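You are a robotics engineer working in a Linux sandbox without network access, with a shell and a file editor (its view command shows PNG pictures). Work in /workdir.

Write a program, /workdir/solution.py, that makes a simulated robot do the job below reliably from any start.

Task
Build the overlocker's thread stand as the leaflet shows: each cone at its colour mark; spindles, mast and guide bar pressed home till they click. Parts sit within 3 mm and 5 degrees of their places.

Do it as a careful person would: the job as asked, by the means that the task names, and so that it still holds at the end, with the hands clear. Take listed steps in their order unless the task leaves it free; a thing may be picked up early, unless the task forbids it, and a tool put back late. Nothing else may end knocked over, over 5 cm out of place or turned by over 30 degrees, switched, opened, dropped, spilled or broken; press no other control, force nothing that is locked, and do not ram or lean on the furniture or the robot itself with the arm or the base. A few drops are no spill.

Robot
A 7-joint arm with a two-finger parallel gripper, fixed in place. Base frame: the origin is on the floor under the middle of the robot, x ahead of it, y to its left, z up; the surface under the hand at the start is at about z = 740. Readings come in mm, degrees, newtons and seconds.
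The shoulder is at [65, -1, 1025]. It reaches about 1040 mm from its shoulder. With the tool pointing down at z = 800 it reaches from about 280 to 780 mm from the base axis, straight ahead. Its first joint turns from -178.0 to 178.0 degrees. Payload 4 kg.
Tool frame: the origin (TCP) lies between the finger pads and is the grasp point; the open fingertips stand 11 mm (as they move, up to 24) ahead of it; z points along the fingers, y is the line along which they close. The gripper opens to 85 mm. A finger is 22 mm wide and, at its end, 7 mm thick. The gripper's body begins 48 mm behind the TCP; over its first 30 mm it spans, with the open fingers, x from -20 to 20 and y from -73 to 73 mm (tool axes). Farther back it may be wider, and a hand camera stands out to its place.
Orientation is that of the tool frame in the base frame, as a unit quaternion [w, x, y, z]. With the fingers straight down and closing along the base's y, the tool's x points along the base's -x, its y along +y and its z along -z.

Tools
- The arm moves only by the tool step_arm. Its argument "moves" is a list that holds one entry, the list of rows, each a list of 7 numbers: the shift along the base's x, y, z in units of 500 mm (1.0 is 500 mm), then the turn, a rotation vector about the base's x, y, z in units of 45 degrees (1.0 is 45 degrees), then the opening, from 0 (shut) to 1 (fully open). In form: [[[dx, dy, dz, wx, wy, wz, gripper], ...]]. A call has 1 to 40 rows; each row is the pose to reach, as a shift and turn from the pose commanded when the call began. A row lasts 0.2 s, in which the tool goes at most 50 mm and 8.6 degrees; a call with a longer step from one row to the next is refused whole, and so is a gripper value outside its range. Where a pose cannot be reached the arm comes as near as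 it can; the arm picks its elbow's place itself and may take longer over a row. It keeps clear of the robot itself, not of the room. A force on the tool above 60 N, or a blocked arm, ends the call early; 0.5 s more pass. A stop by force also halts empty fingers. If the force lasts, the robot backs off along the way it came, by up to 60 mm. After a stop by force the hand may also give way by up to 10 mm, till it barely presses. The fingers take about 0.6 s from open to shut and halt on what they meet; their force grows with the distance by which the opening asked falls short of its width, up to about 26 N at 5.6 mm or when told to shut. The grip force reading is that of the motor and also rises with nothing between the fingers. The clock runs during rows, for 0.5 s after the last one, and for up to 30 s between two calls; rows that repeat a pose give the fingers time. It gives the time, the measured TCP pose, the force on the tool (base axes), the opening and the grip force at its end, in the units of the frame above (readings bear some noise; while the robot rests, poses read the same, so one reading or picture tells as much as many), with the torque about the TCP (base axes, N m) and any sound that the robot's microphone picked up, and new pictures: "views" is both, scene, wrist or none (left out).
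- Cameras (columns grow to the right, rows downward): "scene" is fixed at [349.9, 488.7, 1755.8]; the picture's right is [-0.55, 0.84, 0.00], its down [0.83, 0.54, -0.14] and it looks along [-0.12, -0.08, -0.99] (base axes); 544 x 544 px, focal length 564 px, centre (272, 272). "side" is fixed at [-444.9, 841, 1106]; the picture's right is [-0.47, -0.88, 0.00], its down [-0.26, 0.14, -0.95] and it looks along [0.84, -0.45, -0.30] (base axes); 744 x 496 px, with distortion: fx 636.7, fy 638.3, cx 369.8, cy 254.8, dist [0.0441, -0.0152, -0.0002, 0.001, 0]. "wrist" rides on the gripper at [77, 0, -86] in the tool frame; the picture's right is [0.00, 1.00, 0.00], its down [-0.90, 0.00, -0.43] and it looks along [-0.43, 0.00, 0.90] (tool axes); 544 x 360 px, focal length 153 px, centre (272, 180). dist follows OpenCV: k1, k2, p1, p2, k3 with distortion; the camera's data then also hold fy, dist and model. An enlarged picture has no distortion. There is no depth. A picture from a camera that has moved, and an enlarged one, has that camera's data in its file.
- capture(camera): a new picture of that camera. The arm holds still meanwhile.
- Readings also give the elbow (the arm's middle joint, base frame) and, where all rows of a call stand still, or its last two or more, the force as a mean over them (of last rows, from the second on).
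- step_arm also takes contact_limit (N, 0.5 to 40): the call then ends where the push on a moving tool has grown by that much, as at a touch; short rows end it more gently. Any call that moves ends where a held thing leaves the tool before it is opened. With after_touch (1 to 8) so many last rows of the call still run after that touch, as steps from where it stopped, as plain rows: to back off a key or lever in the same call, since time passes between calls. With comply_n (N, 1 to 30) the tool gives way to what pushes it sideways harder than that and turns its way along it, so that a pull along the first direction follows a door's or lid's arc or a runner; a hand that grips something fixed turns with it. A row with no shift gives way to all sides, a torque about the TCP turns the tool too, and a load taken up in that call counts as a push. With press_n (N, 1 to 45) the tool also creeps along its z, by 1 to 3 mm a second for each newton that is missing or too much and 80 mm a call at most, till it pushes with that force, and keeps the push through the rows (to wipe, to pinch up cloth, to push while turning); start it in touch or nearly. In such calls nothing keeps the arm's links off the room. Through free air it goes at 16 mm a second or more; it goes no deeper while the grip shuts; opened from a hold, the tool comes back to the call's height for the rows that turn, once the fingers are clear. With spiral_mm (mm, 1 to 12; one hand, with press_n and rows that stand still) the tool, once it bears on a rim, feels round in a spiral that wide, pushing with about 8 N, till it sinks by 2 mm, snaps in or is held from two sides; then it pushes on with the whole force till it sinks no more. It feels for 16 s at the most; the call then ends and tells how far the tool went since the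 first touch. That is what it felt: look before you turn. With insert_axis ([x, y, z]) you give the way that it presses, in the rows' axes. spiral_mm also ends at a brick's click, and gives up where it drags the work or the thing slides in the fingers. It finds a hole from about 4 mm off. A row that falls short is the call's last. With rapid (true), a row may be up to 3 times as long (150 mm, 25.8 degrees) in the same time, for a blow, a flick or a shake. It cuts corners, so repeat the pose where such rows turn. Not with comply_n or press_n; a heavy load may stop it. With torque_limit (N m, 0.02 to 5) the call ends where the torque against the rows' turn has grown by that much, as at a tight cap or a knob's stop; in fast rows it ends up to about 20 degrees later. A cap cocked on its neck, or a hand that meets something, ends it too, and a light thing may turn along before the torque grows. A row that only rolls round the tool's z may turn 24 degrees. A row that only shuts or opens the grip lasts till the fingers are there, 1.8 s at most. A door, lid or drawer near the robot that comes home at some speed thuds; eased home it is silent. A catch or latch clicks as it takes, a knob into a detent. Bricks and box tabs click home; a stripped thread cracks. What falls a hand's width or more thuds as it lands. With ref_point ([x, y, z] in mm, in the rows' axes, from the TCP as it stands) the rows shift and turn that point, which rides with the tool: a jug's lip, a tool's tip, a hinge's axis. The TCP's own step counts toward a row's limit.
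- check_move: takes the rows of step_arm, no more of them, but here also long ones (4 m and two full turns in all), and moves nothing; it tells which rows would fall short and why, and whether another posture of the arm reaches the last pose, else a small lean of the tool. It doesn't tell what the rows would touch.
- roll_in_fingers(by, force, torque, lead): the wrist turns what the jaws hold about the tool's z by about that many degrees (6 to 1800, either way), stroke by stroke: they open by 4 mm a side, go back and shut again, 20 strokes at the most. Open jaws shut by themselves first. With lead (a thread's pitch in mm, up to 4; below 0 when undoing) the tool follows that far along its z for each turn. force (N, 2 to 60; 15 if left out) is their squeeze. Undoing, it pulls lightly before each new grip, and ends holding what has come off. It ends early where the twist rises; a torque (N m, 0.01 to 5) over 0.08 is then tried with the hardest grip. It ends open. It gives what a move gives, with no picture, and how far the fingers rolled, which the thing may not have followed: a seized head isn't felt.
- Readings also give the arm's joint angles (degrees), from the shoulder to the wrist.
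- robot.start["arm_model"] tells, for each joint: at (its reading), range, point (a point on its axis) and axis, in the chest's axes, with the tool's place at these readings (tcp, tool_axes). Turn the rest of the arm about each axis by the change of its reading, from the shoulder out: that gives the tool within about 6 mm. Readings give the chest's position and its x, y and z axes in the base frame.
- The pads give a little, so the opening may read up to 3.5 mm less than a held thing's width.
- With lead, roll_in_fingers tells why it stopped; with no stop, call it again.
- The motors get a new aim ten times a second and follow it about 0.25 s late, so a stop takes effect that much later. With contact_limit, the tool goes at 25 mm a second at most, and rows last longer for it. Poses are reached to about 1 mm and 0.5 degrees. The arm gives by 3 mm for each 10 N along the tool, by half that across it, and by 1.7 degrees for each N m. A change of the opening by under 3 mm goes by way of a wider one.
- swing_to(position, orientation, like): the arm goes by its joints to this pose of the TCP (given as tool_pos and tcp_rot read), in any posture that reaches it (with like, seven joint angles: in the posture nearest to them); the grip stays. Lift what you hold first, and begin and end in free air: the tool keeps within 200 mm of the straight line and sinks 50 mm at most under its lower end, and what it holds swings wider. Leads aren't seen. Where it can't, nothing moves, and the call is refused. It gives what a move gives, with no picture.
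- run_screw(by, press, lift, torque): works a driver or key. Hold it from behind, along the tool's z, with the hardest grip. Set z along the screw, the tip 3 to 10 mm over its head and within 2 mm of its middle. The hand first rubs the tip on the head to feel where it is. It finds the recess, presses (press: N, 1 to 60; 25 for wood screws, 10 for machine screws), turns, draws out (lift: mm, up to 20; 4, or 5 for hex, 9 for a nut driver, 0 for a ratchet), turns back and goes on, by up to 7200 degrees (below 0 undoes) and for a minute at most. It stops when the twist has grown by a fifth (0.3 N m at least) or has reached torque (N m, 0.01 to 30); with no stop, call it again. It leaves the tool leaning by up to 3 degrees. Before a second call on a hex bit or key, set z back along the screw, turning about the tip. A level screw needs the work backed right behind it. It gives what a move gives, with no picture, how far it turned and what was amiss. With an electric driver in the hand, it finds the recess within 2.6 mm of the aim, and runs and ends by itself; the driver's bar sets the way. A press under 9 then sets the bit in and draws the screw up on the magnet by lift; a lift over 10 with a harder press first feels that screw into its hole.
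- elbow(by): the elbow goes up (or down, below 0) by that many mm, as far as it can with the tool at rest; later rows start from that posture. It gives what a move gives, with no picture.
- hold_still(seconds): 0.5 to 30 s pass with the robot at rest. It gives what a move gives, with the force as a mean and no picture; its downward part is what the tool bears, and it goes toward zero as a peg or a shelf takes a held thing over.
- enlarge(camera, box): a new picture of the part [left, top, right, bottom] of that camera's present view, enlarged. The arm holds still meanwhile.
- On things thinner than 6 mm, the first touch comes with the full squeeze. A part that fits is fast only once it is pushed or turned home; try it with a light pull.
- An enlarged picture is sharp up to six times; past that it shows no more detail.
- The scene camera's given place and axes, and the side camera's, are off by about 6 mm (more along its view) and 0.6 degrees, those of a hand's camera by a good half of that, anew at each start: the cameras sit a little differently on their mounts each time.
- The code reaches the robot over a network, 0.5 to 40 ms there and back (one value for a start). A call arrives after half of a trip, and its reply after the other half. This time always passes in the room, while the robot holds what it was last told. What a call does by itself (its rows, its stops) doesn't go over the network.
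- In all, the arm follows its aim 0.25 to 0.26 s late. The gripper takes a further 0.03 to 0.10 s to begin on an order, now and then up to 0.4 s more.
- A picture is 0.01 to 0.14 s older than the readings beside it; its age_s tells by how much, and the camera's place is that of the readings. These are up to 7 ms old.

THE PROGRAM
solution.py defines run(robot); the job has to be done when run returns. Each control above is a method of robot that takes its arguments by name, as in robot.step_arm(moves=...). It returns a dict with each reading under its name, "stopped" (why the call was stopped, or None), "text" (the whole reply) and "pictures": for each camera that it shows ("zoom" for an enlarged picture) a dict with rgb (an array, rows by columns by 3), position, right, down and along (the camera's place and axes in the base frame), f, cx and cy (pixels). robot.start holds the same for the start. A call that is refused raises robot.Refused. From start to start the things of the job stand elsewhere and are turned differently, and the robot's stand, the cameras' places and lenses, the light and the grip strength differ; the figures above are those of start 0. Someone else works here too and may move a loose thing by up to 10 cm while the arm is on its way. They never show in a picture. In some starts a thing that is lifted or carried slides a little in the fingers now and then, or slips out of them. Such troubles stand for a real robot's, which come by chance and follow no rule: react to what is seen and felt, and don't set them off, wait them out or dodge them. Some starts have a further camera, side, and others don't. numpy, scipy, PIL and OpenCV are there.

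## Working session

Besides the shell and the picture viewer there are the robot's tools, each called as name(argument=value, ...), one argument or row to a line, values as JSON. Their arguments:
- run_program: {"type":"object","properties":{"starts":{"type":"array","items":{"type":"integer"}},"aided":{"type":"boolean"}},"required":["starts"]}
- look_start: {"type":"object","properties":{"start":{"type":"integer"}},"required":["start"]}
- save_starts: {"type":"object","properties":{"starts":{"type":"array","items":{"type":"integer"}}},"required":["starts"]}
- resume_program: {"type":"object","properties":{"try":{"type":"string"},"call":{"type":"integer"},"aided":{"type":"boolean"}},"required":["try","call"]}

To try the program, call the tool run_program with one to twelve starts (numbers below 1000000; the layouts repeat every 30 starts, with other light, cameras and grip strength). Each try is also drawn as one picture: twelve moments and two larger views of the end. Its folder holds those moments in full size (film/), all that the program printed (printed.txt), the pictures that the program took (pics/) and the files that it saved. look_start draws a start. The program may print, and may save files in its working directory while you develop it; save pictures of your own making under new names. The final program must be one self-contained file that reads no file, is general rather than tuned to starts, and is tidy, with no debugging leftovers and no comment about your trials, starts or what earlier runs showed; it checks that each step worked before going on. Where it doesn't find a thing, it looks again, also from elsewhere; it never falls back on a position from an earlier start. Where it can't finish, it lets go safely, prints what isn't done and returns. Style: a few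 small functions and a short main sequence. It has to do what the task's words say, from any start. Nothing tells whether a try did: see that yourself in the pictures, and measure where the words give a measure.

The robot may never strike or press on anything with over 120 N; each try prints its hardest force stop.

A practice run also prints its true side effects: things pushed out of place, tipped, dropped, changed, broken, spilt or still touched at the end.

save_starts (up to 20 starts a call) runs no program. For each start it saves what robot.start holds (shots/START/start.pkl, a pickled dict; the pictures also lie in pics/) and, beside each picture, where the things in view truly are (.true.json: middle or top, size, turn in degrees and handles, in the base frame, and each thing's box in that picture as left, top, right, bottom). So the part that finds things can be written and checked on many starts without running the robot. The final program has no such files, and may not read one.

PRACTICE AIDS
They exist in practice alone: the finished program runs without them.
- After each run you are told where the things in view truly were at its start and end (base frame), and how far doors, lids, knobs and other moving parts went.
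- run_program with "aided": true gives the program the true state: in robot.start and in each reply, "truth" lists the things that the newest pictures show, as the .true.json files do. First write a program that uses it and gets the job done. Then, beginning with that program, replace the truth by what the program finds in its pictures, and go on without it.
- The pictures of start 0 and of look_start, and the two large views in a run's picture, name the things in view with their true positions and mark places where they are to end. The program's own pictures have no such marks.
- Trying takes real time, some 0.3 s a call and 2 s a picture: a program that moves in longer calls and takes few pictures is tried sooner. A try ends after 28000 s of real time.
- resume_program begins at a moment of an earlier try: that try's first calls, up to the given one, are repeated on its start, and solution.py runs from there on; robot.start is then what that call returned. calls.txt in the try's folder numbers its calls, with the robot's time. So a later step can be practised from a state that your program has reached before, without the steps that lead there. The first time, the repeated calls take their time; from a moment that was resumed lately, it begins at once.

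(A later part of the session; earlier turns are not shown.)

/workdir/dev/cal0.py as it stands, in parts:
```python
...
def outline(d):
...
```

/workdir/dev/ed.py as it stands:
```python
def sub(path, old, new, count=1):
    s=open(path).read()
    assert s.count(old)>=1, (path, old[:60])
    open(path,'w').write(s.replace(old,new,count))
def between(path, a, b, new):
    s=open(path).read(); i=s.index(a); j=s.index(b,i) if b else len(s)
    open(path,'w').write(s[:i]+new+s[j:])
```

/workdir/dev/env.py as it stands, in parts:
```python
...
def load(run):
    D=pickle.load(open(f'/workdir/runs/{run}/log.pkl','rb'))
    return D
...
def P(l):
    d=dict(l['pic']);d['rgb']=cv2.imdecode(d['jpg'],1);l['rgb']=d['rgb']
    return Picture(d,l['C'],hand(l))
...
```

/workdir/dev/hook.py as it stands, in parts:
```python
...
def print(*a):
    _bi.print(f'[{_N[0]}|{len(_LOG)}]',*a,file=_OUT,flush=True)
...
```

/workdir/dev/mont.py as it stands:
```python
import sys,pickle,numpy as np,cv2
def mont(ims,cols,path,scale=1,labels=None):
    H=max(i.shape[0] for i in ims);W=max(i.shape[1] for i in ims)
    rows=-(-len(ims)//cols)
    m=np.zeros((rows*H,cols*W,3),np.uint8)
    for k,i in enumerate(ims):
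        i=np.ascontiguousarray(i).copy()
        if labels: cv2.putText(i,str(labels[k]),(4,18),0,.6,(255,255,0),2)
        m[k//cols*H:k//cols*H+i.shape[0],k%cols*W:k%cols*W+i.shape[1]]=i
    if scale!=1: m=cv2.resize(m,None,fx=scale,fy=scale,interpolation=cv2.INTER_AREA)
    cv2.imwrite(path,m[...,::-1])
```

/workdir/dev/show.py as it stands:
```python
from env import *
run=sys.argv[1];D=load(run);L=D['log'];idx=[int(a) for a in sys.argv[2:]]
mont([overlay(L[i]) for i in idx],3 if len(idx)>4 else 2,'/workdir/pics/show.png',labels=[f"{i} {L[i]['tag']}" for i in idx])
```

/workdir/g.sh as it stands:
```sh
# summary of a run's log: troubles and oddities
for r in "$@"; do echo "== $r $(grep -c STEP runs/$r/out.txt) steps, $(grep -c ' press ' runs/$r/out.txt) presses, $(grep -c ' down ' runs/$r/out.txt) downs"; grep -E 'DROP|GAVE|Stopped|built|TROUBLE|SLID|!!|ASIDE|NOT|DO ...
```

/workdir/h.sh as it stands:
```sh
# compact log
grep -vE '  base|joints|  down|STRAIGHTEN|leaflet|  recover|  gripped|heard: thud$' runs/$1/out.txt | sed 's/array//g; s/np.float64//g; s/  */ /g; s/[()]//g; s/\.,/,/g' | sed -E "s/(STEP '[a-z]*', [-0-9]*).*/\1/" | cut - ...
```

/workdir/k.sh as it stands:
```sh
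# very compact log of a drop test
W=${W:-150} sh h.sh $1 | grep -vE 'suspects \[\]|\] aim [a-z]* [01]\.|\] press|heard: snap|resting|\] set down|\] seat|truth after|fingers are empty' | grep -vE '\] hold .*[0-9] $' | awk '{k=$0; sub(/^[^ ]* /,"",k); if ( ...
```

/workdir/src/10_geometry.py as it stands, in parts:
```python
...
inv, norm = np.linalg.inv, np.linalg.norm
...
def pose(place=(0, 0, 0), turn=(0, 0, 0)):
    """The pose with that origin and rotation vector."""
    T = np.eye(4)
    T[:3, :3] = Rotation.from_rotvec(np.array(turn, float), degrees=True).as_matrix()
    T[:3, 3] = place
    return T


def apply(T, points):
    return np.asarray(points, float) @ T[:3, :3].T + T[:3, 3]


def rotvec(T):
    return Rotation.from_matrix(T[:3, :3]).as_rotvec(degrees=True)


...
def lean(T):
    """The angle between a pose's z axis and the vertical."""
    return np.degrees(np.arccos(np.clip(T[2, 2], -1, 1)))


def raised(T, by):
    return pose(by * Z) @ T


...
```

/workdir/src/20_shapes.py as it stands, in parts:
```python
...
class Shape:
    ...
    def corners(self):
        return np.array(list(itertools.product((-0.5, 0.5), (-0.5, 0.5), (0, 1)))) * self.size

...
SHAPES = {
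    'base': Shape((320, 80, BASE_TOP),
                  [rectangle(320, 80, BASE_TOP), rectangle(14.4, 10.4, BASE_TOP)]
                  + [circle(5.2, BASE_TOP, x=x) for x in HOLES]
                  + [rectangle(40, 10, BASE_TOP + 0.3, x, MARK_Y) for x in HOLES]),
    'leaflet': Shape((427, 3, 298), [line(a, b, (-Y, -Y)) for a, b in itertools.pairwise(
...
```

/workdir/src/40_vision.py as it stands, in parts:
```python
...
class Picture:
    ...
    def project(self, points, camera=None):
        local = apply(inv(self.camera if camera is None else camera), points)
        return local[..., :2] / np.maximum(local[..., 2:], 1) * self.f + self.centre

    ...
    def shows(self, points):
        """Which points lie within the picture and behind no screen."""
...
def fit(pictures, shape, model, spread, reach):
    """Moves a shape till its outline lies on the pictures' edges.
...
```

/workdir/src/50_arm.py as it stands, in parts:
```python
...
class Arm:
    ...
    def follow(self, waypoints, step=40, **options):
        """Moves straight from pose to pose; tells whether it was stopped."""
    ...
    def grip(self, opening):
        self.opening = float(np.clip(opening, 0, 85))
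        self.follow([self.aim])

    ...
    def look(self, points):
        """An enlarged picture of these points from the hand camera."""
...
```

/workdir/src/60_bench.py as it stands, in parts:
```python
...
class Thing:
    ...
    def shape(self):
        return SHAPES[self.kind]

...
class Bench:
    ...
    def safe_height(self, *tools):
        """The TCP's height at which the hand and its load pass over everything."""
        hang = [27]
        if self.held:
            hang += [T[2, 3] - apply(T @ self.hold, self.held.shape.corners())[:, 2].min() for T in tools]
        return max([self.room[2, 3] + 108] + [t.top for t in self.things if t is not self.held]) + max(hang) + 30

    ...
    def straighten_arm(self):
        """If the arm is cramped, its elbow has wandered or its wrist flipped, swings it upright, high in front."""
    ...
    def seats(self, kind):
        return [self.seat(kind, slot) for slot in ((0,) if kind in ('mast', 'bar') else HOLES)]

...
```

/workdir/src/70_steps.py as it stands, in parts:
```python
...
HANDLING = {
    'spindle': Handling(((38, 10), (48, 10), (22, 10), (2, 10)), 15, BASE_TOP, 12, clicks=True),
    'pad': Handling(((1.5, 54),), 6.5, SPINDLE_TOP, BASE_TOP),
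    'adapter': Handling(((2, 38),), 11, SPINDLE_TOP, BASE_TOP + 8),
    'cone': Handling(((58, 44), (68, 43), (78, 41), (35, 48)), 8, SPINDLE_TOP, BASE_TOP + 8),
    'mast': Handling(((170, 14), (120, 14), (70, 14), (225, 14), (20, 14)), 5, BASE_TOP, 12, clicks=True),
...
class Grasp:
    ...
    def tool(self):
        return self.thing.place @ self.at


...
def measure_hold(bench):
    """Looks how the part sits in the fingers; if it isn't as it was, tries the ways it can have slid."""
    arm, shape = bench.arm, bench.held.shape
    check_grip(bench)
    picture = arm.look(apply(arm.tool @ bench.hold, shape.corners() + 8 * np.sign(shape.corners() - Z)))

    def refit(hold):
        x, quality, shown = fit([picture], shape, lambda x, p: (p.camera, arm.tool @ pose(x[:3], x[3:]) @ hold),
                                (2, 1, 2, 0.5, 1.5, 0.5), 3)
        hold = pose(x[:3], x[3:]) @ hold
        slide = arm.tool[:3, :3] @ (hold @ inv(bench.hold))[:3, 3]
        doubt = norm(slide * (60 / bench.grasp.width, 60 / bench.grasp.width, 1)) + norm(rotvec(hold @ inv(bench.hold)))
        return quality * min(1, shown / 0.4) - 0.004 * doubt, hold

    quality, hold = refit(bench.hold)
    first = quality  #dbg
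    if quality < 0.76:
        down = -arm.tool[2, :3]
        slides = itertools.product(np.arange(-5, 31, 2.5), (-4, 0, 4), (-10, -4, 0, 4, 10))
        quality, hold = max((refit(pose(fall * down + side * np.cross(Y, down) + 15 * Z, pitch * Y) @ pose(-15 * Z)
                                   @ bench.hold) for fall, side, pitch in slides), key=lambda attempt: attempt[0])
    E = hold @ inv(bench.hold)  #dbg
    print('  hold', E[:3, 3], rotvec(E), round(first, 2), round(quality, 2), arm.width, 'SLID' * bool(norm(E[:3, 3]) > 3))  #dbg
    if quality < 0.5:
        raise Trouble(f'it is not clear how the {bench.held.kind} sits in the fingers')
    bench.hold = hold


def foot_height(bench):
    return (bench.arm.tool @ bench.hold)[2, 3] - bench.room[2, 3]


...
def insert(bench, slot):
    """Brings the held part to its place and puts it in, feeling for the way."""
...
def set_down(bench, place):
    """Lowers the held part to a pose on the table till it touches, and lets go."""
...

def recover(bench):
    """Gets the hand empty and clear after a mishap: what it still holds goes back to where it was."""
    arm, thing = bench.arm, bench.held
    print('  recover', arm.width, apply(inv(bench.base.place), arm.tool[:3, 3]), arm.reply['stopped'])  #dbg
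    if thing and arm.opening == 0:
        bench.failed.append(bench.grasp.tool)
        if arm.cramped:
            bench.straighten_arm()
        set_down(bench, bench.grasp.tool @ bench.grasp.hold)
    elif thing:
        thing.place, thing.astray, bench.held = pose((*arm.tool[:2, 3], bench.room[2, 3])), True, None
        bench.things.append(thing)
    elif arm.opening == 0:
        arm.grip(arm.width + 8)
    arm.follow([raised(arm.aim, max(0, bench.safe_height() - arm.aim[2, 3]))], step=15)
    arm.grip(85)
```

```bash
cd /workdir; N=30 sh g.sh 035_start21 035_start22 035_start18 035_start10; sh k.sh 035_start18 | head -70
```

```text
== 035_start21 19 steps, 5 presses, 20 downs
[195|45] TROUBLE the pad is no longer where it was
[195|45] recover 67.9 [-253.25 -220.95 66.28] None
[232|55] ASIDE cone 1 [-262.2 -218.87 0. ] 0 9
[565|127] The thread stand is built.
== 035_start22 19 steps, 2 presses, 19 downs
[391|87] !! step_arm stopped in row 15: the held thing left the tool; the commanded pose is now the measured one
[391|87] TROUBLE the fingers are empty
[391|87] recover 0.2 [-122.43 -103.3 129.01] stopped in row 15: the held thing left the tool; the commanded pose is now the measured one
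[508|114] !! elbow out of reach, approached as far as the arm can: row 1
[546|124] The thread stand is built.
== 035_start18 17 steps, 4 presses, 10 downs
[228|48] TROUBLE the pad is not firmly in the fingers
[228|48] recover 39.1 [44.29 -2.65 57.37] stopped in row 16: the force on the tool changed by as much as was asked; the commanded pose now lies on the row's line, as far along as the tool go
[229|48] !! step_arm heard: pop / stopped in row 3: the held thing left the tool; the commanded pose is now the measured one
[229|48] TROUBLE the arm was stopped on its way
[229|48] recover 27.9 [44.33 -1.35 90.17] stopped in row 3: the held thing left the tool; the commanded pose is now the measured one
[230|48] TROUBLE the fingers are empty
[230|48] recover 0.0 [-284.45 -145.23 65.47] None
[233|48] TROUBLE the arm was stopped on its way
[233|48] recover 85.2 [-279.17 -240.59 247.47] None
[279|58] TROUBLE the hand has no room to take the pad
[279|58] recover 61.3 [45.88 -3.11 79.87] None
[281|58] TROUBLE the hand has no room to take the pad
[281|58] recover 85.3 [ 45.26 -2.64 163.77] None
[283|58] TROUBLE the hand has no room to take the pad
[283|58] recover 85.3 [ 45.26 -2.64 163.87] None
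[285|58] TROUBLE the hand has no room to take the pad
[285|58] recover 85.3 [ 45.26 -2.64 163.87] None
[287|58] TROUBLE the hand has no room to take the pad
[287|58] recover 85.3 [ 45.26 -2.64 163.87] None
[289|58] TROUBLE the hand has no room to take the pad
[289|58] recover 85.3 [ 45.26 -2.64 163.87] None
[291|58] TROUBLE the hand has no room to take the pad
[291|58] recover 85.3 [ 45.26 -2.64 163.87] None
[293|58] TROUBLE the hand has no room to take the pad
[293|58] Stopped: the hand has no room to take the pad. Not done: pad, adapter, adapter, adapter, adapter, cone, cone, cone, cone, mast, bar
[293|58] recover 85.3 [ 45.26 -2.64 163.87] None
== 035_start10 21 steps, 4 presses, 27 downs
[129|30] hold [-5.26 0.53 27.01] [ 0.18 -11.96 0.11] 0.35 0.66 9.7 SLID
[146|32] hold [-6.42 0.8 15.3 ] [-0.14 -9.09 -0.03] 0.65 0.89 9.0 SLID
[163|33] !! step_arm stopped in row 6: the held thing left the tool; the commanded pose is now the measured one
[163|33] TROUBLE the fingers are empty
[163|33] recover 0.0 [122.94 -15.43 106.62] stopped in row 6: the held thing left the tool; the commanded pose is now the measured one
[173|37] ASIDE spindle None [-237.94 -151.8 4.92] 90 -88
[319|67] ASIDE cone 1 [-259.44 -210. 0. ] 0 -67
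[428|90] TROUBLE the adapter is no longer where it was
[428|90] recover 53.0 [-178.6 -107.67 90.22] None
[454|97] !! step_arm stopped in row 5: the held thing left the tool; the commanded pose is now the measured one
[454|97] TROUBLE the fingers are empty
[454|97] recover 0.0 [ 49.15 -3.99 142.32] stopped in row 5: the held thing left the tool; the commanded pose is now the measured one
[497|109] ASIDE bar None [ -86.8 -103.79 0. ] 0 23
[520|112] ASIDE mast None [ 74.28 -158.79 5. ] 90 -178
[540|115] ASIDE adapter None [-298.06 -98.88 9.5 ] 30 92
 persist(lambda: inspect(bench), 2, lambda: recover(bench))
 persist(lambda: inspect(bench), 2, lambda: recover(bench))
 if _N[0]>LIMIT: raise RuntimeError('watchdog')
RuntimeError: watchdog
[35|11] STEP 'spindle', -124
[35|11] pick spindle [ 225 -188 41. ] tilt 15 twist 0 w 10 14 room 12
[64|16] STEP 'spindle', -50
[64|16] pick spindle [ 223 -140 41. ] tilt 15 twist 0 w 10 14 room 12
[90|21] STEP 'spindle', 50
[90|21] pick spindle [ 273 -186 41. ] tilt 15 twist 0 w 10 14 room 28
[117|26] STEP 'spindle', 124
[117|26] pick spindle [ 271 -138 41. ] tilt 15 twist 0 w 10 14 room 27
[142|31] STEP 'pad', -124
[142|31] pick pad [-334 -230 4. ] tilt 15 twist 0 w 54 14 room 16
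[169|37] STEP 'pad', -50
[171|37] pick pad [-202 -231 4. ] tilt 15 twist 0 w 54 14 room 16
[202|43] STEP 'pad', 50
[202|43] pick pad [-286 -137 4. ] tilt 15 twist -45 w 54 14 room 13
[228|48] TROUBLE the pad is not firmly in the fingers
[229|48] !! step_arm heard: pop / stopped in row 3: the held thing left the tool; the commanded pose is now the measured one
[229|48] TROUBLE the arm was stopped on its way
[233|48] TROUBLE the arm was stopped on its way
[239|49] suspects [[-259, -69, 27.], 71, 0.79]
[251|52] examine [-257 -68 25] 70 32 0.89 True
[253|52] pick pad [-275 87 4. ] tilt 40 twist -33 w 54 7 room 4
[279|58] STEP 'pad', 124
[279|58] TROUBLE the hand has no room to take the pad
[281|58] TROUBLE the hand has no room to take the pad
[283|58] TROUBLE the hand has no room to take the pad
[285|58] TROUBLE the hand has no room to take the pad
[287|58] TROUBLE the hand has no room to take the pad
[289|58] TROUBLE the hand has no room to take the pad
[291|58] TROUBLE the hand has no room to take the pad
[293|58] TROUBLE the hand has no room to take the pad
[293|58] Stopped: the hand has no room to take the pad. Not done: pad, adapter, adapter, adapter, adapter, cone, cone, cone, cone, mast, bar
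```

```bash
cd /workdir && grep -E '^\[2(0[2-9]|[12][0-9]|3[0-3])\|' runs/035_start18/out.txt | cut -c1-220; cd dev; python3 show.py 035_start18 44 45 46 47 49 50
```

```text
[202|43]   seat [-0.59 -0.43 -0.66] 0.3 0.85
[202|43] STEP ('pad', 50, None) ad ad ad ad ba bl co0 co2 co3 co1 ma pa pa
[202|43]   pick pad [-286.06 -137.78    4.  ] tilt 15 twist -45 w 54 14 room 13
[206|45]   aim pad 1.01 [-0.21 -0.01  0.  ]
[214|45]   gripped 53.6 [ 0.7 -0.6  3.5] 36.4 [56.7, 63.9, 28.6, 58.8, -18.0, 51.6, -40.4]
[217|46]   base [0.38 0.35] 0.82 0.74
[218|46]   joints [26.7, 48.9, 29.1, 68.4, -18.7, 53.6, -17.1] turn -15
[219|47]   hold [-0.51 -0.83  0.85] [ 0.07 -0.7   0.  ] 0.92 0.92 53.6 
[221|48]   base [-0.96  0.5 ] 0.93 0.15
[223|48]   down [49.73  0.47 82.35] [ 0.2  0.4 -0.1]
[227|48]   press 4 [49.89 -0.82 77.55] [ 0.3  0.6 -0.4]
[228|48]   down [45.15  1.41 30.76] [-0.8  3.6 10.1]
[228|48] TROUBLE the pad is not firmly in the fingers
[228|48]   recover 39.1 [44.29 -2.65 57.37] stopped in row 16: the force on the tool changed by as much as was asked; the commanded pose now lies on the row's line, as far along as the tool got
[229|48]      !! step_arm heard: pop / stopped in row 3: the held thing left the tool; the commanded pose is now the measured one
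[229|48]    truth after pad [('felt pad', array([-49.,  -0.,  28.]), 0), ('felt pad', array([-276.,   87.,    4.]), 0), ('felt pad', array([-123.,   -1.,   28.]), 0), ('felt pad', array([57.,  3., 59.]), 13), ('spindle',
[229|48] TROUBLE the arm was stopped on its way
[229|48]   recover 27.9 [44.33 -1.35 90.17] stopped in row 3: the held thing left the tool; the commanded pose is now the measured one
[230|48]    truth after pad [('felt pad', array([-49.,  -0.,  28.]), 0), ('felt pad', array([-276.,   87.,    4.]), 0), ('felt pad', array([-123.,   -1.,   28.]), 0), ('felt pad', array([-258.,  -69.,   26.]), 109), ('sp
[230|48] TROUBLE the fingers are empty
[230|48]   recover 0.0 [-284.45 -145.23   65.47] None
[232|48]    truth after pad [('felt pad', array([-49.,  -0.,  28.]), 0), ('felt pad', array([-276.,   87.,    4.]), 0), ('felt pad', array([-123.,   -1.,   28.]), 0), ('felt pad', array([-258.,  -69.,   26.]), 109), ('sp
[232|48] STEP ('pad', 50, None) ad ad ad ad ba bl co1 co0 co3 co2 ma pa pa?
[233|48] TROUBLE the arm was stopped on its way
[233|48]   recover 85.2 [-279.17 -240.59  247.47] None
```

View /workdir/pics/show.png

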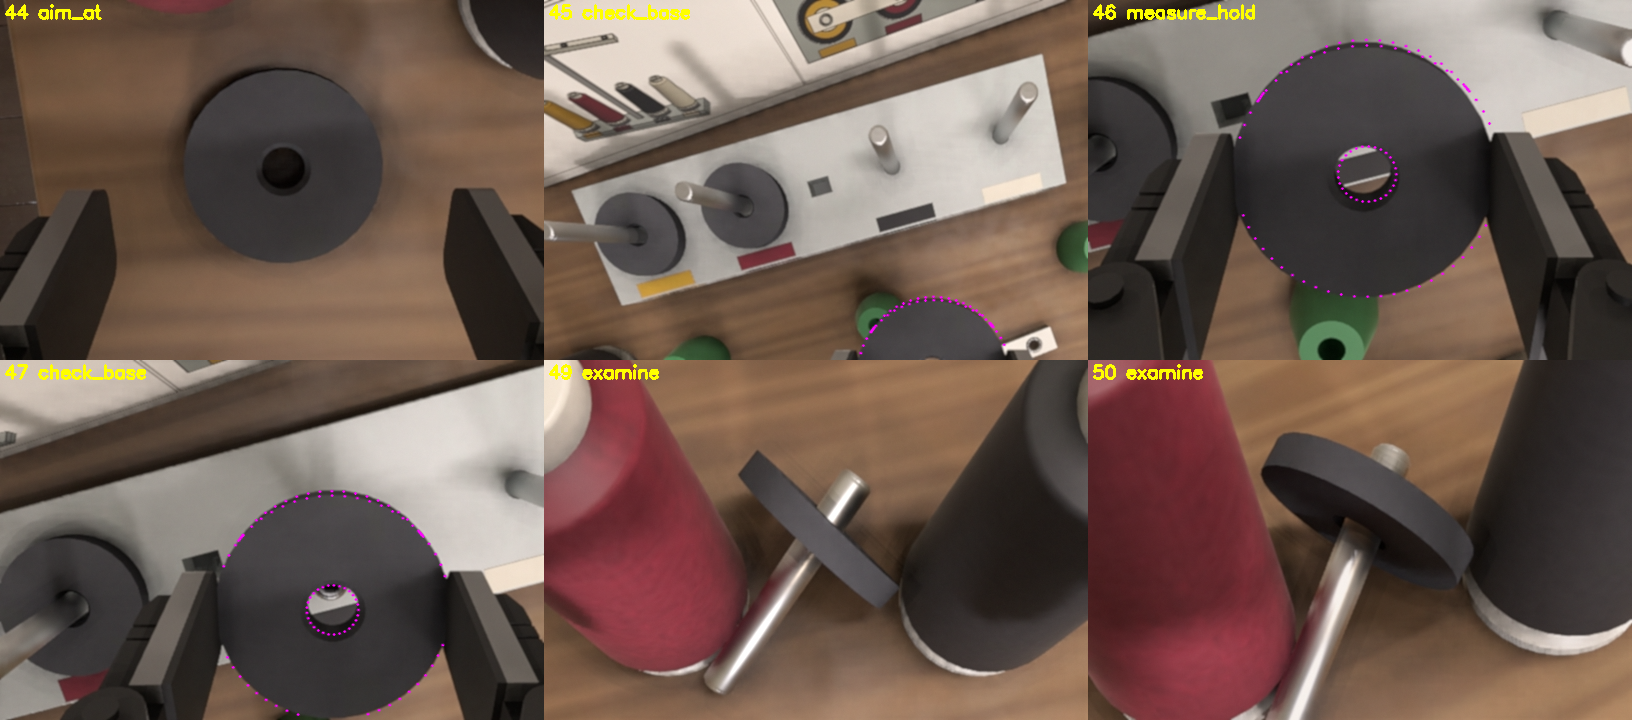

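```bash
cd /workdir && grep -E '^\[1(2[0-9]|[3-6][0-9])\|' runs/035_start10/out.txt | sed 's/  */ /g' | cut -c1-150; sh k.sh 035_start10 | sed -n '/^\[454/,/^\[58/p' | head -40; sh k.sh 035_start22 | sed -n '/^\[391/,$p' | head -30
```

```text
[124|28] gripped 9.7 [-0.3 0.1 0.7] 43.0 [44.1, 39.5, 17.7, 103.1, -26.7, 26.0, 23.9]
[127|29] base [-0.59 -0.26] 0.96 0.82
[128|29] joints [62.0, 48.3, 22.2, 72.4, -20.2, 47.6, 6.6] turn 0
[129|30] hold [-5.26 0.53 27.01] [ 0.18 -11.96 0.11] 0.35 0.66 9.7 SLID
[131|31] base [0.47 0.09] 0.95 0.27
[135|31] down [124.22 0.3 25.92] [-0.6 0.1 0.4]
[143|31] press 7 [123.3 0.2 25.82] [-0.1 -0.5 0.7]
[146|32] hold [-6.42 0.8 15.3 ] [-0.14 -9.09 -0.03] 0.65 0.89 9.0 SLID
[148|33] base [-0.05 0.1 ] 0.93 0.21
[152|33] down [123.7 0.2 4.76] [-0.1 -0.3 0.3]
[163|33] !! step_arm stopped in row 6: the held thing left the tool; the commanded pose is now the measured one
[163|33] TROUBLE the fingers are empty
[163|33] recover 0.0 [122.94 -15.43 106.62] stopped in row 6: the held thing left the tool; the commanded pose is now the measured one
[165|33] truth after spindle [('spindle', array([-124., 1., 49.]), 0), ('spindle', array([-51., 0., 49.]), 0), ('spindle', array([49., 1., 49.]), 0)]
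[165|33] STEP ('spindle', 124, None) ad ad ad ad ba bl co0 co2 co1 co3 ma pa pa pa pa sp?
[167|34] suspects [(array([152., 11., 28.]), 91, 0.63), (array([ 126., -139., 16.]), 90, 0.54)]
[454|97] !! step_arm stopped in row 5: the held thing left the tool; the commanded pose is now the measured one
[462|100] suspects [[ 135, -182, 14.], 106, 0.67]
[470|103] examine [ 134 -182 16] 106 -32 0.75 True
[470|103] pick adapter [-99 -85 17. ] tilt 15 twist 0 w 38 14 room 13
[497|109] STEP 'adapter', 124
[497|109] ASIDE bar None [ -86 -103 0. ] 0 23
[497|109] pick bar [ 20 -146 10. ] tilt 15 twist -18 w 32 14 room 36
[520|112] ASIDE mast None [ 74 -158 5. ] 90 -178
[520|112] pick mast [ 66 -205 5. ] tilt -20 twist 67 w 14 14 room 7
[540|115] ASIDE adapter None [-298 -98 9.5 ] 30 92
[540|115] pick adapter [ 134 -181 17] tilt -30 twist -126 w 38 14 room 31
[567|119] suspects [[-301, -104, 17.], 0, 1.0]
[575|122] examine [-300 -104 17] 0.6 54 0.97 True
[575|122] pick adapter [-300 -104 17. ] tilt 15 twist -15 w 38 14 room 10
[602|128] STEP 'cone', 124
[602|128] pick cone [208 26 54. ] tilt 15 twist 0 w 44 14 room 16
[629|134] STEP 'cone', 50
[629|134] pick cone [-230 -0.57 54. ] tilt 20 twist 0 w 44 14 room 40
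[655|140] STEP 'cone', -124
[655|140] pick cone [295 -6.05 54. ] tilt 15 twist 0 w 44 14 room 79
[682|146] STEP 'cone', -50
[682|146] pick cone [-259 -210 54. ] tilt 15 twist 0 w 44 14 room 137
[708|152] STEP 'mast', 0
[708|152] pick mast [ -50 -163 5. ] tilt -30 twist 63 w 14 14 room 6
[734|157] STEP 'bar', 0
[736|157] pick bar [ -87 -104 10. ] tilt 15 twist -23 w 32 14 room 21
[761|162] Traceback most recent call last:
 File "solution.py", line 1682, in run
 try: _run_Robrobot
 ~~~~^^^^^^^^^^^^^
 File "solution.py", line 1636, in run
 persistlambda: inspectbench, 2, lambda: recoverbench
 ~~~~~~~^^^^^^^^^^^^^^^^^^^^^^^^^^^^^^^^^^^^^^^^^^^^^^^^^^^
 File "solution.py", line 1598, in persist
 return action
 File "solution.py", line 1636, in <lambda>
 persistlambda: inspectbench, 2, lambda: recoverbench
 ~~~~~~~^^^^^^^
 File "solution.py", line 1621, in inspect
 doubted = [t for t in doubted if not is_seen_in_placebench, t]
[391|87] !! step_arm stopped in row 15: the held thing left the tool; the commanded pose is now the measured one
[395|88] suspects [[ 18, -88, 53.], 0, 0.83]
[401|91] examine [ 18 -88 53] 1.7 135 0.71 True
[401|91] pick cone [ 16 -87 54. ] tilt 15 twist 0 w 44 14 room 43
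[428|97] STEP 'cone', -50
[428|97] pick cone [-271 56 54. ] tilt 25 twist 0 w 44 14 room 17
[455|103] STEP 'cone', 124
[455|103] pick cone [315 82 54. ] tilt 15 twist 0 w 44 14 room 15
[480|109] STEP 'mast', 0
[480|109] pick mast [ 3.56 -228 5. ] tilt -30 twist 57 w 14 14 room 6
[506|114] STEP 'bar', 0
[507|114] REFUSED [45, 36, -60, 58, -147, -94, 158]
[508|114] !! elbow out of reach, approached as far as the arm can: row 1
[510|114] pick bar [ -19 -170 10. ] tilt 10 twist -19 w 32 14 room 39
[546|124] The thread stand is built.
```

```bash
cd /workdir/dev; python3 show.py 035_start10 28 29 30 31 32 24; cat > t28.py <<'E'
from env import *
D=load(sys.argv[1]);L=D['log']
for i in map(int,sys.argv[2:]):
    l=L[i];k=l['held'];T=l['tool']
    for t in l['truth']:
        if k and k in t['name'].split()[-1] and norm(np.array(t['centre'])-T[:3,3])<90:
            print(i,l['tag'],'true',apply(inv(T),t['centre']),t['tilt'],'believed',apply(l['hold'],SHAPES[k].size[2]/2*Z),round(lean(T@l['hold']),1),l['width'])
E
python3 t28.py 035_start10 24 28 29 30 31 32
```

```text
24 measure_hold true [-3.42 -0.51 26.41] 0 believed [-3.79  0.14 26.86] 0.4 10.1
29 measure_hold true [-14.42 -38.85  68.11] 0 believed [-4.07 -0.23 27.2 ] 0.4 9.7
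```

View /workdir/pics/show.png

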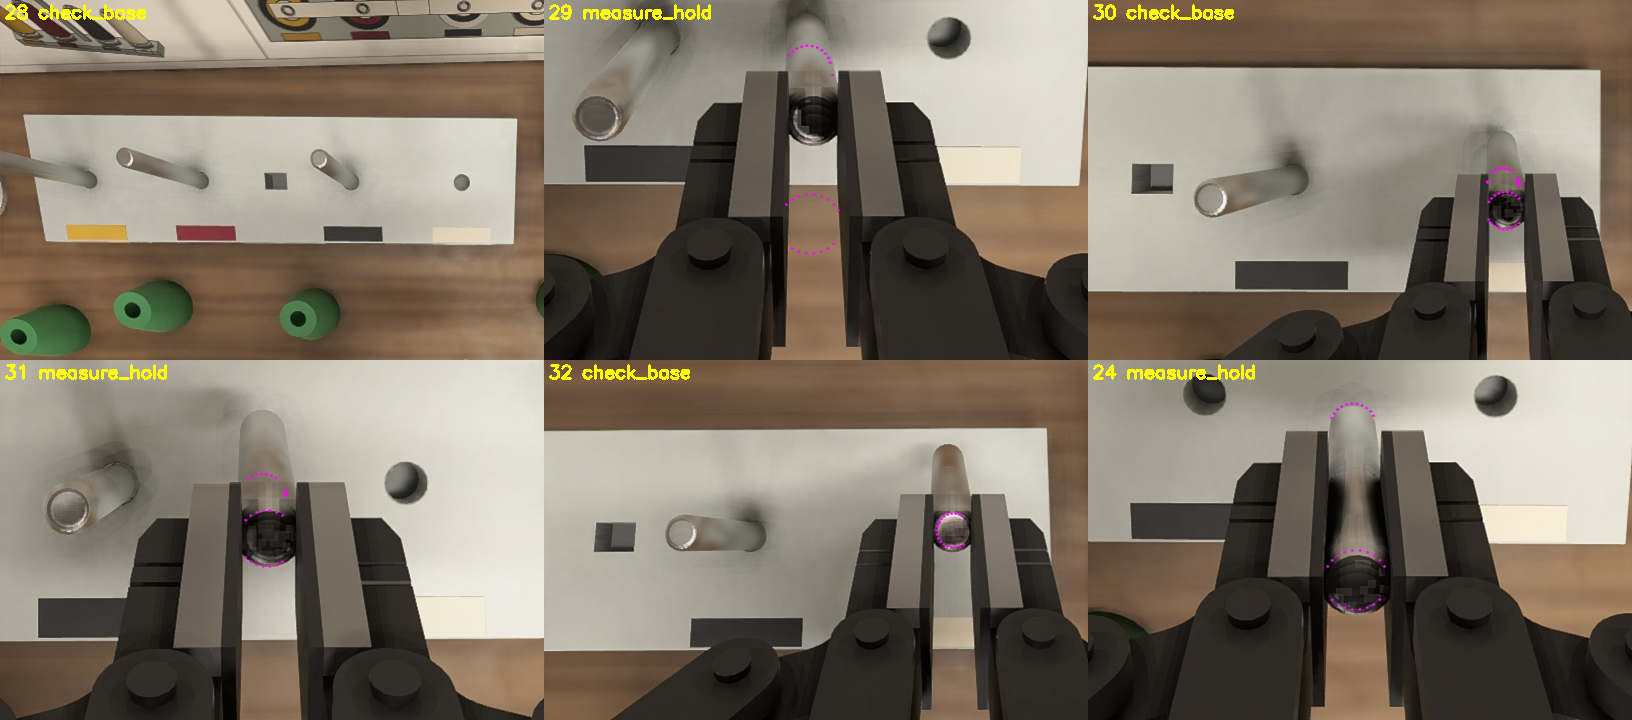

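```bash
cd /workdir; sed -n '/^def fit(/,/^def fit_resting/p' src/40_vision.py; grep -h SLID runs/0[123]*/out.txt -H | sed 's/  */ /g' | cut -c1-140; cd dev; cat > t29.py <<'E'
from env import *
D=load('035_start10');L=D['log'];h0=L[29]['hold'];shape=SHAPES['spindle']
for i in (30,31,32):
    l=L[i];p=P(l);T=l['tool'];down=-T[2,:3];print(i)
    for pitch in range(-25,26,5):
        res=[]
        for fall,side in itertools.product(np.arange(-5,36,2.5),(-4,0,4)):
            hold=pose(fall*down+side*np.cross(Y,down)+15*Z,pitch*Y)@pose(-15*Z)@h0
            x,q,s=fit([p],shape,lambda x,p:(p.camera,T@pose(x[:3],x[3:])@hold),(2,1,2,.5,1.5,.5),3)
            H=pose(x[:3],x[3:])@hold;pts=apply(T@H,shape.outline(apply(inv(T@H),p.camera[:3,3]))[0])
            res.append((round(q,2),round(s,2),fall,side,p.shows(pts).sum(),p.project(apply(T@H,[0,0,0])).round()[1]))
        print('  ',pitch,np.array(sorted(res)[::-1][:2]).tolist())
E
python3 t29.py
```

```text
def fit(pictures, shape, model, spread, reach):
    """Moves a shape till its outline lies on the pictures' edges.

    model(x, picture) gives the camera's and the shape's pose; x starts at 0, and spread is how far each
    entry may be off. Returns x, the share of the shown outline that met an edge, and the share shown.
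    """
    x, spread = np.zeros(len(spread)), np.array(spread, float)
    for width in (reach, reach, reach / 2, reach / 2, reach / 4, 0, 0, 0):
        rows, gaps, tolerances, shown, total = [], [], [], 0, 0
        for picture in pictures:
            def pixels(values, points):
                camera, place = model(values, picture)
                return picture.project(apply(place, points), camera)

            camera, place = model(x, picture)
            points, tangents = shape.outline(apply(inv(place), camera[:3, 3]))
            seen = picture.shows(apply(picture.camera @ inv(camera) @ place, points))
            shown, total, points, tangents = shown + seen.sum(), total + len(seen), points[seen], tangents[seen]
            if not seen.any():
                continue
            at, size = pixels(x, points), picture.pixel_size(apply(place, points.mean(0)))
            normals = unit(pixels(x, points + 0.1 * tangents) - at)[:, ::-1] * (1, -1)
            gap, good = picture.edges_near(at, normals, max(width / size, 0.6 / size, 2))
            slopes = [((pixels(x + 0.01 * step, points) - at) * normals).sum(1) * 100 for step in np.eye(len(x))]
            rows.append(np.array(slopes).T[good])
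            gaps.append(gap[good])
            tolerances.append(np.full(good.sum(), max(0.4 * width / size, 0.25 / size, 0.6)))
        if sum(map(len, gaps)) < 8:
            return x, 0.0, shown / total
        rows, gaps, tolerances, change = np.vstack(rows), np.hstack(gaps), np.hstack(tolerances), 0 * x
        for _ in range(5):
            weights = 0.3 / (1 + ((gaps - rows @ change) / tolerances) ** 2) ** 2
            change = np.linalg.solve(rows.T * weights @ rows + np.diag(spread ** -2),
                                     rows.T * weights @ gaps - x / spread ** 2)
        x = x + change
    return x, np.sum(abs(gaps - rows @ change) < 2 * tolerances) / shown, shown / total


def fit_resting(pictures, shape, guess, reach=4):
runs/011_start1/out.txt: print(' hold', E[:3, 3], rotvec(E), round(first, 2), round(quality, 2), arm.width, 'SLID' * (norm(E[:3, 3]) > 2.5))
runs/011_start17/out.txt: print(' hold', E[:3, 3], rotvec(E), round(first, 2), round(quality, 2), arm.width, 'SLID' * (norm(E[:3, 3]) > 2.5)
runs/011_start19/out.txt: print(' hold', E[:3, 3], rotvec(E), round(first, 2), round(quality, 2), arm.width, 'SLID' * (norm(E[:3, 3]) > 2.5)
runs/011_start2/out.txt: print(' hold', E[:3, 3], rotvec(E), round(first, 2), round(quality, 2), arm.width, 'SLID' * (norm(E[:3, 3]) > 2.5))
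runs/012_start19/out.txt:[56|16] hold [-9.39 -1.08 8.2 ] [-0.16 3.06 0.01] 0.73 0.92 9.5 SLID
runs/012_start2/out.txt:[375|72] hold [ 1.6 -1.69 -1.08] [-0.33 -0.56 -0.12] 0.76 0.76 43.8 SLID
runs/012_start2/out.txt:[440|84] hold [ 0.13 -1.75 2.79] [ 0.08 -0.38 -0.3 ] 0.33 0.75 14.0 SLID
runs/014_start2/out.txt:[36|12] hold [-0.5 -0.14 2.84] [-0.02 -0.44 -0.09] 0.73 0.77 14.0 SLID
runs/015_start0/out.txt:[84|22] hold [7.95 0.52 8.69] [-0.27 -3.64 -0.06] 0.35 0.5 9.7 SLID
runs/015_start0/out.txt:[599|124] hold [-1.42 -0.11 -3.24] [ 0.06 -4.59 0.11] 0.56 0.77 14.0 SLID
runs/015_start0/out.txt:[677|135] hold [ 0.78 -1.37 2.75] [ 0.03 -0.33 -0.23] 0.73 0.78 14.1 SLID
runs/015_start0/out.txt:[932|168] hold [-0.67 0.71 -3.55] [ 0.14 -4.71 0.52] 0.45 0.66 14.0 SLID
runs/015_start0/out.txt:[1093|189] hold [ 0.54 0.31 -3.57] [ 0.09 -4.2 0.22] 0.48 0.69 14.0 SLID
runs/015_start0/out.txt:[1110|191] hold [ 0.9 -0.67 3.72] [ 0.05 2.32 -0.01] 0.53 0.8 14.0 SLID
runs/015_start0/out.txt:[1169|200] hold [-0.24 -0.2 3.03] [ 0.03 -0.89 0.01] 0.75 0.86 13.8 SLID
runs/015_start0/out.txt:[1235|208] hold [-0.28 1. -6.86] [-0.01 -4.62 0.18] 0.53 0.75 13.8 SLID
runs/017_start5/out.txt:[42|14] hold [-1.06 -0.86 16.77] [-0.23 0.97 -0.07] -0.0 0.73 9.8 SLID
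runs/017_start5/out.txt:[102|26] hold [-0.1 -2.06 -2.19] [-0.42 -0.38 -0.14] 0.68 0.79 9.7 SLID
runs/017_start5/out.txt:[129|32] hold [-3.69 -2.36 5.37] [-0.49 1.08 -0.13] 0.71 0.83 9.6 SLID
runs/017_start6/out.txt:[99|26] hold [-2.41 -0.1 3.05] [0. 0.89 0. ] 0.73 0.76 10.0 SLID
runs/017_start6/out.txt:[571|120] hold [ 0.32 -0.63 3.43] [0.11 0.65 0.1 ] 0.59 0.79 14.3 SLID
runs/017_start9/out.txt:[126|32] hold [-3.66 0.54 4.23] [-0. 0.98 -0. ] 0.75 0.83 10.0 SLID
runs/017_start9/out.txt:[456|104] hold [ 2.55 -0.31 -1.88] [-0.03 -0.37 -0.02] 0.73 0.75 43.1 SLID
runs/017_start9/out.txt:[490|110] hold [2.92 0.25 2.01] [0.1 1.04 0.2 ] 0.58 0.8 14.1 SLID
runs/020_start11/out.txt:[157|34] hold [ 4.81 -0.44 -6.23] [-0.04 -9.3 -0.17] 0.68 0.79 9.5 SLID
runs/020_start11/out.txt:[222|46] hold [3.66 0.66 0.37] [ 0.1 -0.91 0.04] 0.93 0.93 52.4 SLID
runs/021_start13/out.txt:[73|20] hold [ 0.43 -0.01 3.69] [ 0.01 -0.92 0. ] 0.75 0.77 13.9 SLID
runs/021_start13/out.txt:[113|25] hold [-0.02 0.57 3.33] [-0.11 -0.76 -0.13] 0.75 0.84 14.1 SLID
runs/023_start16/out.txt:[55|16] hold [-1.79 0.44 11.24] [ 0.24 -0.27 0.07] 0.51 0.83 10.1 SLID
runs/023_start16/out.txt:[219|63] hold [-12.17 0. 8.75] [ 0.21 -0.14 0.38] 0.5 0.91 14.2 SLID
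runs/023_start17/out.txt:[42|14] hold [-3.2 -1.36 5.09] [-0.42 1.07 -0.1 ] 0.64 0.84 10.1 SLID
runs/023_start17/out.txt:[51|16] hold [-1.69 0.16 11.36] [-0.04 -0.34 -0.01] 0.41 0.83 9.6 SLID
runs/024_start30/out.txt:[67|19] hold [ 2.5 2.1 -1.01] [ 0.48 -4.09 0.18] 0.52 0.56 9.6 SLID
runs/024_start49/out.txt:[42|14] hold [-2.92 -0.01 16.31] [ 0.1 -0.42 0.02] 0.57 0.81 9.7 SLID
runs/024_start49/out.txt:[350|91] hold [-0.34 -2.94 0.98] [-0.05 0.22 -0.06] 0.91 0.91 37.8 SLID
runs/024_start49/out.txt:[570|139] hold [-0.95 -1.06 2.8 ] [-0.02 1.18 -0.05] 0.94 0.94 44.8 SLID
runs/025_start15/out.txt:[74|21] hold [ 3.55 -0.89 0.49] [-0.28 2.65 -0.1 ] 0.41 0.65 9.7 SLID
runs/025_start15/out.txt:[120|31] hold [ 3.67 -0.19 -2.01] [-0.01 -9.69 -0.08] 0.68 0.71 9.8 SLID
runs/026_start13/out.txt:[173|47] hold [-2.04 1.14 2.95] [ 0.19 -3.59 0.08] 0.65 0.76 9.9 SLID
runs/026_start13/out.txt:[301|71] hold [ 1.17 1.82 -2.46] [-0.13 -0.64 0.15] 0.78 0.78 9.5 SLID
runs/027_start18/out.txt:[136|32] hold [-3.21 0.33 3.23] [-0.01 1.21 -0. ] 0.63 0.71 10.0 SLID
runs/027_start18/out.txt:[199|43] hold [-2.57 0.23 1.98] [-0.08 0.79 -0.02] 0.56 0.69 10.0 SLID
runs/027_start18/out.txt:[1503|401] hold [ 1.18 -0.19 -5.43] [ 0.03 -3.88 -0.06] 0.27 0.46 45.3 SLID
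runs/028_start3/out.txt:[105|27] hold [2.77 0.04 5.17] [ 0.02 -9.79 0. ] 0.6 0.81 14.4 SLID
runs/028_start3/out.txt:[139|35] hold [-2.86 -1.26 5.95] [ 0.12 -0.66 -0.08] 0.48 0.49 14.1 SLID
runs/028_start3/out.txt:[166|40] hold [-11.3 -0.75 10.48] [-0.02 0.14 -0.2 ] 0.65 0.88 14.0 SLID
runs/028_start36/out.txt:[120|30] hold [-12.37 0.67 9.31] [-0.03 0.67 0.09] -0.0 0.63 9.7 SLID
runs/028_start36/out.txt:[134|32] hold [-4.39 -0.09 2.01] [0.01 0.45 0. ] 0.66 0.71 9.7 SLID
runs/028_start36/out.txt:[153|34] hold [-4.15 0.4 -0.29] [0.02 0.88 0.17] 0.55 0.68 9.7 SLID
runs/029_start41/out.txt:[480|107] hold [-1.92 -1.15 2.06] [-0.07 -0.09 -0.09] 0.99 0.99 44.9 SLID
runs/029_start41/out.txt:[763|153] hold [-3.66 0.67 2.03] [ 0.02 -2.7 0.09] 0.62 0.91 9.9 SLID
runs/029_start44/out.txt:[101|25] hold [-4.22 -2.15 5.21] [-0.1 1.35 0.01] 0.73 0.81 10.0 SLID
runs/035_start10/out.txt:[129|30] hold [-5.26 0.53 27.01] [ 0.18 -11.96 0.11] 0.35 0.66 9.7 SLID
runs/035_start10/out.txt:[146|32] hold [-6.42 0.8 15.3 ] [-0.14 -9.09 -0.03] 0.65 0.89 9.0 SLID
30
   -25 [[0.76, 0.49, 20.0, 0.0, 34.0, 234.0], [0.74, 0.49, 17.5, 0.0, 34.0, 234.0]]
   -20 [[1.0, 0.81, 32.5, 4.0, 21.0, 216.0], [1.0, 0.81, 25.0, 4.0, 21.0, 214.0]]
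   -15 [[0.75, 0.49, 17.5, 0.0, 35.0, 209.0], [0.75, 0.49, 7.5, 0.0, 36.0, 208.0]]
   -10 [[0.74, 0.46, 0.0, 0.0, 35.0, 208.0], [0.71, 0.55, 22.5, 4.0, 40.0, 173.0]]
   -5 [[0.6, 0.65, 35.0, 4.0, 50.0, 164.0], [0.6, 0.39, 2.5, -4.0, 30.0, 207.0]]
   0 [[0.69, 0.51, 7.5, 4.0, 40.0, 148.0], [0.68, 0.52, 15.0, 4.0, 40.0, 148.0]]
   5 [[0.68, 0.44, 5.0, 4.0, 34.0, 148.0], [0.67, 0.54, 17.5, 4.0, 42.0, 145.0]]
   10 [[0.67, 0.5, 15.0, 4.0, 39.0, 145.0], [0.65, 0.51, 17.5, 4.0, 39.0, 145.0]]
   15 [[0.58, 0.46, 15.0, -4.0, 36.0, 144.0], [0.56, 0.44, 12.5, -4.0, 34.0, 145.0]]
   20 [[0.53, 0.24, -2.5, -4.0, 19.0, 147.0], [0.5, 0.2, -5.0, -4.0, 17.0, 145.0]]
   25 [[0.35, 0.62, 32.5, -4.0, 49.0, 119.0], [0.34, 0.63, 35.0, -4.0, 50.0, 121.0]]
31
   -25 [[0.77, 0.31, 32.5, 0.0, 22.0, 213.0], [0.77, 0.31, 30.0, 0.0, 21.0, 213.0]]
   -20 [[1.0, 0.62, 35.0, 0.0, 16.0, 182.0], [1.0, 0.62, 32.5, 0.0, 16.0, 181.0]]
   -15 [[0.81, 0.37, 25.0, 4.0, 25.0, 144.0], [0.75, 0.39, 27.5, 4.0, 26.0, 144.0]]
   -10 [[0.85, 0.36, 30.0, 4.0, 28.0, 112.0], [0.85, 0.36, 27.5, 4.0, 25.0, 112.0]]
   -5 [[0.57, 0.3, 5.0, -4.0, 23.0, 175.0], [0.57, 0.27, 0.0, -4.0, 21.0, 176.0]]
   0 [[0.76, 0.58, 35.0, 4.0, 45.0, 70.0], [0.76, 0.54, 27.5, 4.0, 42.0, 71.0]]
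   5 [[0.71, 0.49, 20.0, 4.0, 40.0, 71.0], [0.7, 0.51, 30.0, 4.0, 40.0, 70.0]]
   10 [[0.71, 0.44, 15.0, 0.0, 34.0, 72.0], [0.71, 0.44, 15.0, -4.0, 34.0, 72.0]]
   15 [[0.75, 0.21, -5.0, -4.0, 16.0, 73.0], [0.73, 0.33, 10.0, -4.0, 26.0, 72.0]]
   20 [[0.76, 0.22, 7.5, -4.0, 17.0, 71.0], [0.73, 0.33, 20.0, -4.0, 26.0, 70.0]]
   25 [[0.82, 0.22, 17.5, -4.0, 17.0, 69.0], [0.82, 0.22, 15.0, -4.0, 17.0, 69.0]]
32
   -25 [[0.79, 0.34, 32.5, 4.0, 24.0, 196.0], [0.76, 0.35, 35.0, 4.0, 25.0, 195.0]]
   -20 [[1.0, 0.62, 35.0, 4.0, 16.0, 174.0], [1.0, 0.62, 32.5, 4.0, 16.0, 174.0]]
   -15 [[0.7, 0.49, 27.5, 4.0, 32.0, 167.0], [0.68, 0.49, 30.0, 4.0, 29.0, 168.0]]
   -10 [[0.65, 0.26, -2.5, -4.0, 20.0, 171.0], [0.65, 0.26, -5.0, -4.0, 20.0, 172.0]]
   -5 [[0.65, 0.26, -5.0, -4.0, 20.0, 171.0], [0.62, 0.42, 32.5, -4.0, 30.0, 167.0]]
   0 [[0.52, 0.27, -5.0, -4.0, 21.0, 148.0], [0.45, 0.28, 0.0, -4.0, 22.0, 148.0]]
   5 [[0.69, 0.45, 15.0, 4.0, 35.0, 100.0], [0.63, 0.45, 12.5, 4.0, 35.0, 100.0]]
   10 [[0.75, 0.41, 7.5, 0.0, 32.0, 100.0], [0.72, 0.41, 15.0, 0.0, 32.0, 101.0]]
   15 [[0.84, 0.41, 12.5, 0.0, 32.0, 99.0], [0.81, 0.41, 10.0, 0.0, 32.0, 99.0]]
   20 [[0.73, 0.42, 25.0, -4.0, 33.0, 98.0], [0.7, 0.42, 22.5, -4.0, 33.0, 98.0]]
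   25 [[0.69, 0.44, 35.0, -4.0, 35.0, 97.0], [0.69, 0.44, 30.0, -4.0, 35.0, 97.0]]
```

```bash
cd /workdir && python3 - <<'E'
import sys; sys.path.insert(0,'dev')
from ed import *
f='src/70_steps.py'
between(f,"    picture = arm.look(apply(arm.tool @ bench.hold, shape.corners() + 8","    def refit","""    frame = apply(arm.tool @ bench.hold, shape.corners() + 8 * np.sign(shape.corners() - Z))
    picture = arm.look(frame)

""")
between(f,"        slide = arm.tool[:3, :3] @","        return quality * min(1, shown / 0.4)","""        slide = arm.tool @ hold @ inv(bench.hold) - arm.tool
        doubt = (norm(slide[:3, 3] * (60 / bench.grasp.width, 60 / bench.grasp.width, 1))
                 + 3 * norm(rotvec(hold @ inv(bench.hold))))
""")
sub(f,"""        down = -arm.tool[2, :3]
""","""        picture, down = arm.look(np.vstack([frame, frame - 30 * Z])), -arm.tool[2, :3]
""")
between(f,"def recover(bench)",None,'''def is_entered(bench):
    """Whether the held part is already in its hole or on its post."""
    foot, kind = bench.arm.tool @ bench.hold, bench.held.kind
    return foot_height(bench) < HANDLING[kind].entry and any(norm((foot - T)[:2, 3]) < 15 for T in bench.seats(kind))


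def recover(bench):
    """Gets the hand empty and clear after a mishap: a part stays where it has entered, or goes back to where it was."""
    arm, thing = bench.arm, bench.held
    print('  recover', arm.width, apply(inv(bench.base.place), arm.tool[:3, 3]), arm.reply['stopped'])  #dbg
    if thing and arm.opening == 0 and not is_entered(bench):
        bench.failed.append(bench.grasp.tool)
        if arm.cramped:
            bench.straighten_arm()
        set_down(bench, bench.grasp.tool @ bench.grasp.hold)
    elif thing:
        thing.place, thing.astray, bench.held = pose((*arm.tool[:2, 3], bench.room[2, 3])), True, None
        bench.things.append(thing)
    if arm.opening == 0:
        arm.grip(max(arm.width, bench.grasp.width) + 8)
    arm.follow([raised(arm.aim, max(0, bench.safe_height() - arm.aim[2, 3]))], step=15)
    arm.grip(85)


''')
E
grep -h "heard" runs/0*/out.txt | sed 's/.*heard: //; s/ \/.*//' | sort | uniq -c; grep -E "heard: .*pop" runs/0*/out.txt | cut -c1-150; grep -B3 -A8 'hold \[2.77' runs/028_start3/out.txt | sed 's/  */ /g' | cut -c1-150
```

```text
      2 pop
    168 snap
      1 stopped in row 8: the force on the tool changed by as much as was asked; the commanded pose now lies on the row's line, as far along as the tool got ['stopped', 'text', 'clock', 'tool_pos', 'tcp_rot', 'wrist_force', 'moment', 'grip_width', 'grasp_force', 'joint angles', 'elbow', "joints allow a turn about the tool's z of", 'chest position', 'chest axes', 'heard', 'stopped in row 8', 'truth', 'pictures', 'arm_model']
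     60 thud
      1 thud, thud
      1 thud, thud, thud
runs/015_start0/out.txt:[83|21]      !! step_arm heard: pop
runs/035_start18/out.txt:[229|48]      !! step_arm heard: pop / stopped in row 3: the held thing left the tool; the commanded pose is now the measured
[90|24] pick mast [-46.14 -45.17 27.49] tilt 15 twist 14 w 14.0 14 room 30
[94|26] aim mast 0.7 [-0.16 1.24 0. ]
[102|26] gripped 14.4 [-0.4 -0.4 -0.5] 27.7 [27.4, 44.2, 10.8, 93.1, -23.1, 30.1, 34.2]
[105|27] hold [2.77 0.04 5.17] [ 0.02 -9.79 0. ] 0.6 0.81 14.4 SLID
[109|27] set down mast -5.349135909947904
[114|28] suspects [(array([-103., -174., 4.]), 89, 0.97), (array([-127., -174., 2.]), 90, 0.68), (array([-165., -175., 4.]), 88, 0.63)]
[116|29] STRAIGHTEN [86.4, 43.4, 31.5, 93.4, 9.6, 57.8, -113.1]
[122|31] examine [-102.86 -173.33 4.21] 89.5 -178 0.86 True
[122|31] resting 0.82 1.0 [-102.93 -173.49 5. ] 1.8
[122|31] examine [ -50.73 -171.84 4.38] 89.4 -178 0.56 True
[122|31] resting 0.55 1.0 [ -51.75 -172.05 5. ] 2.0
[122|31] pick mast [-102.93 -173.49 5. ] tilt -30 twist 47 w 14.0 14 room 5
```

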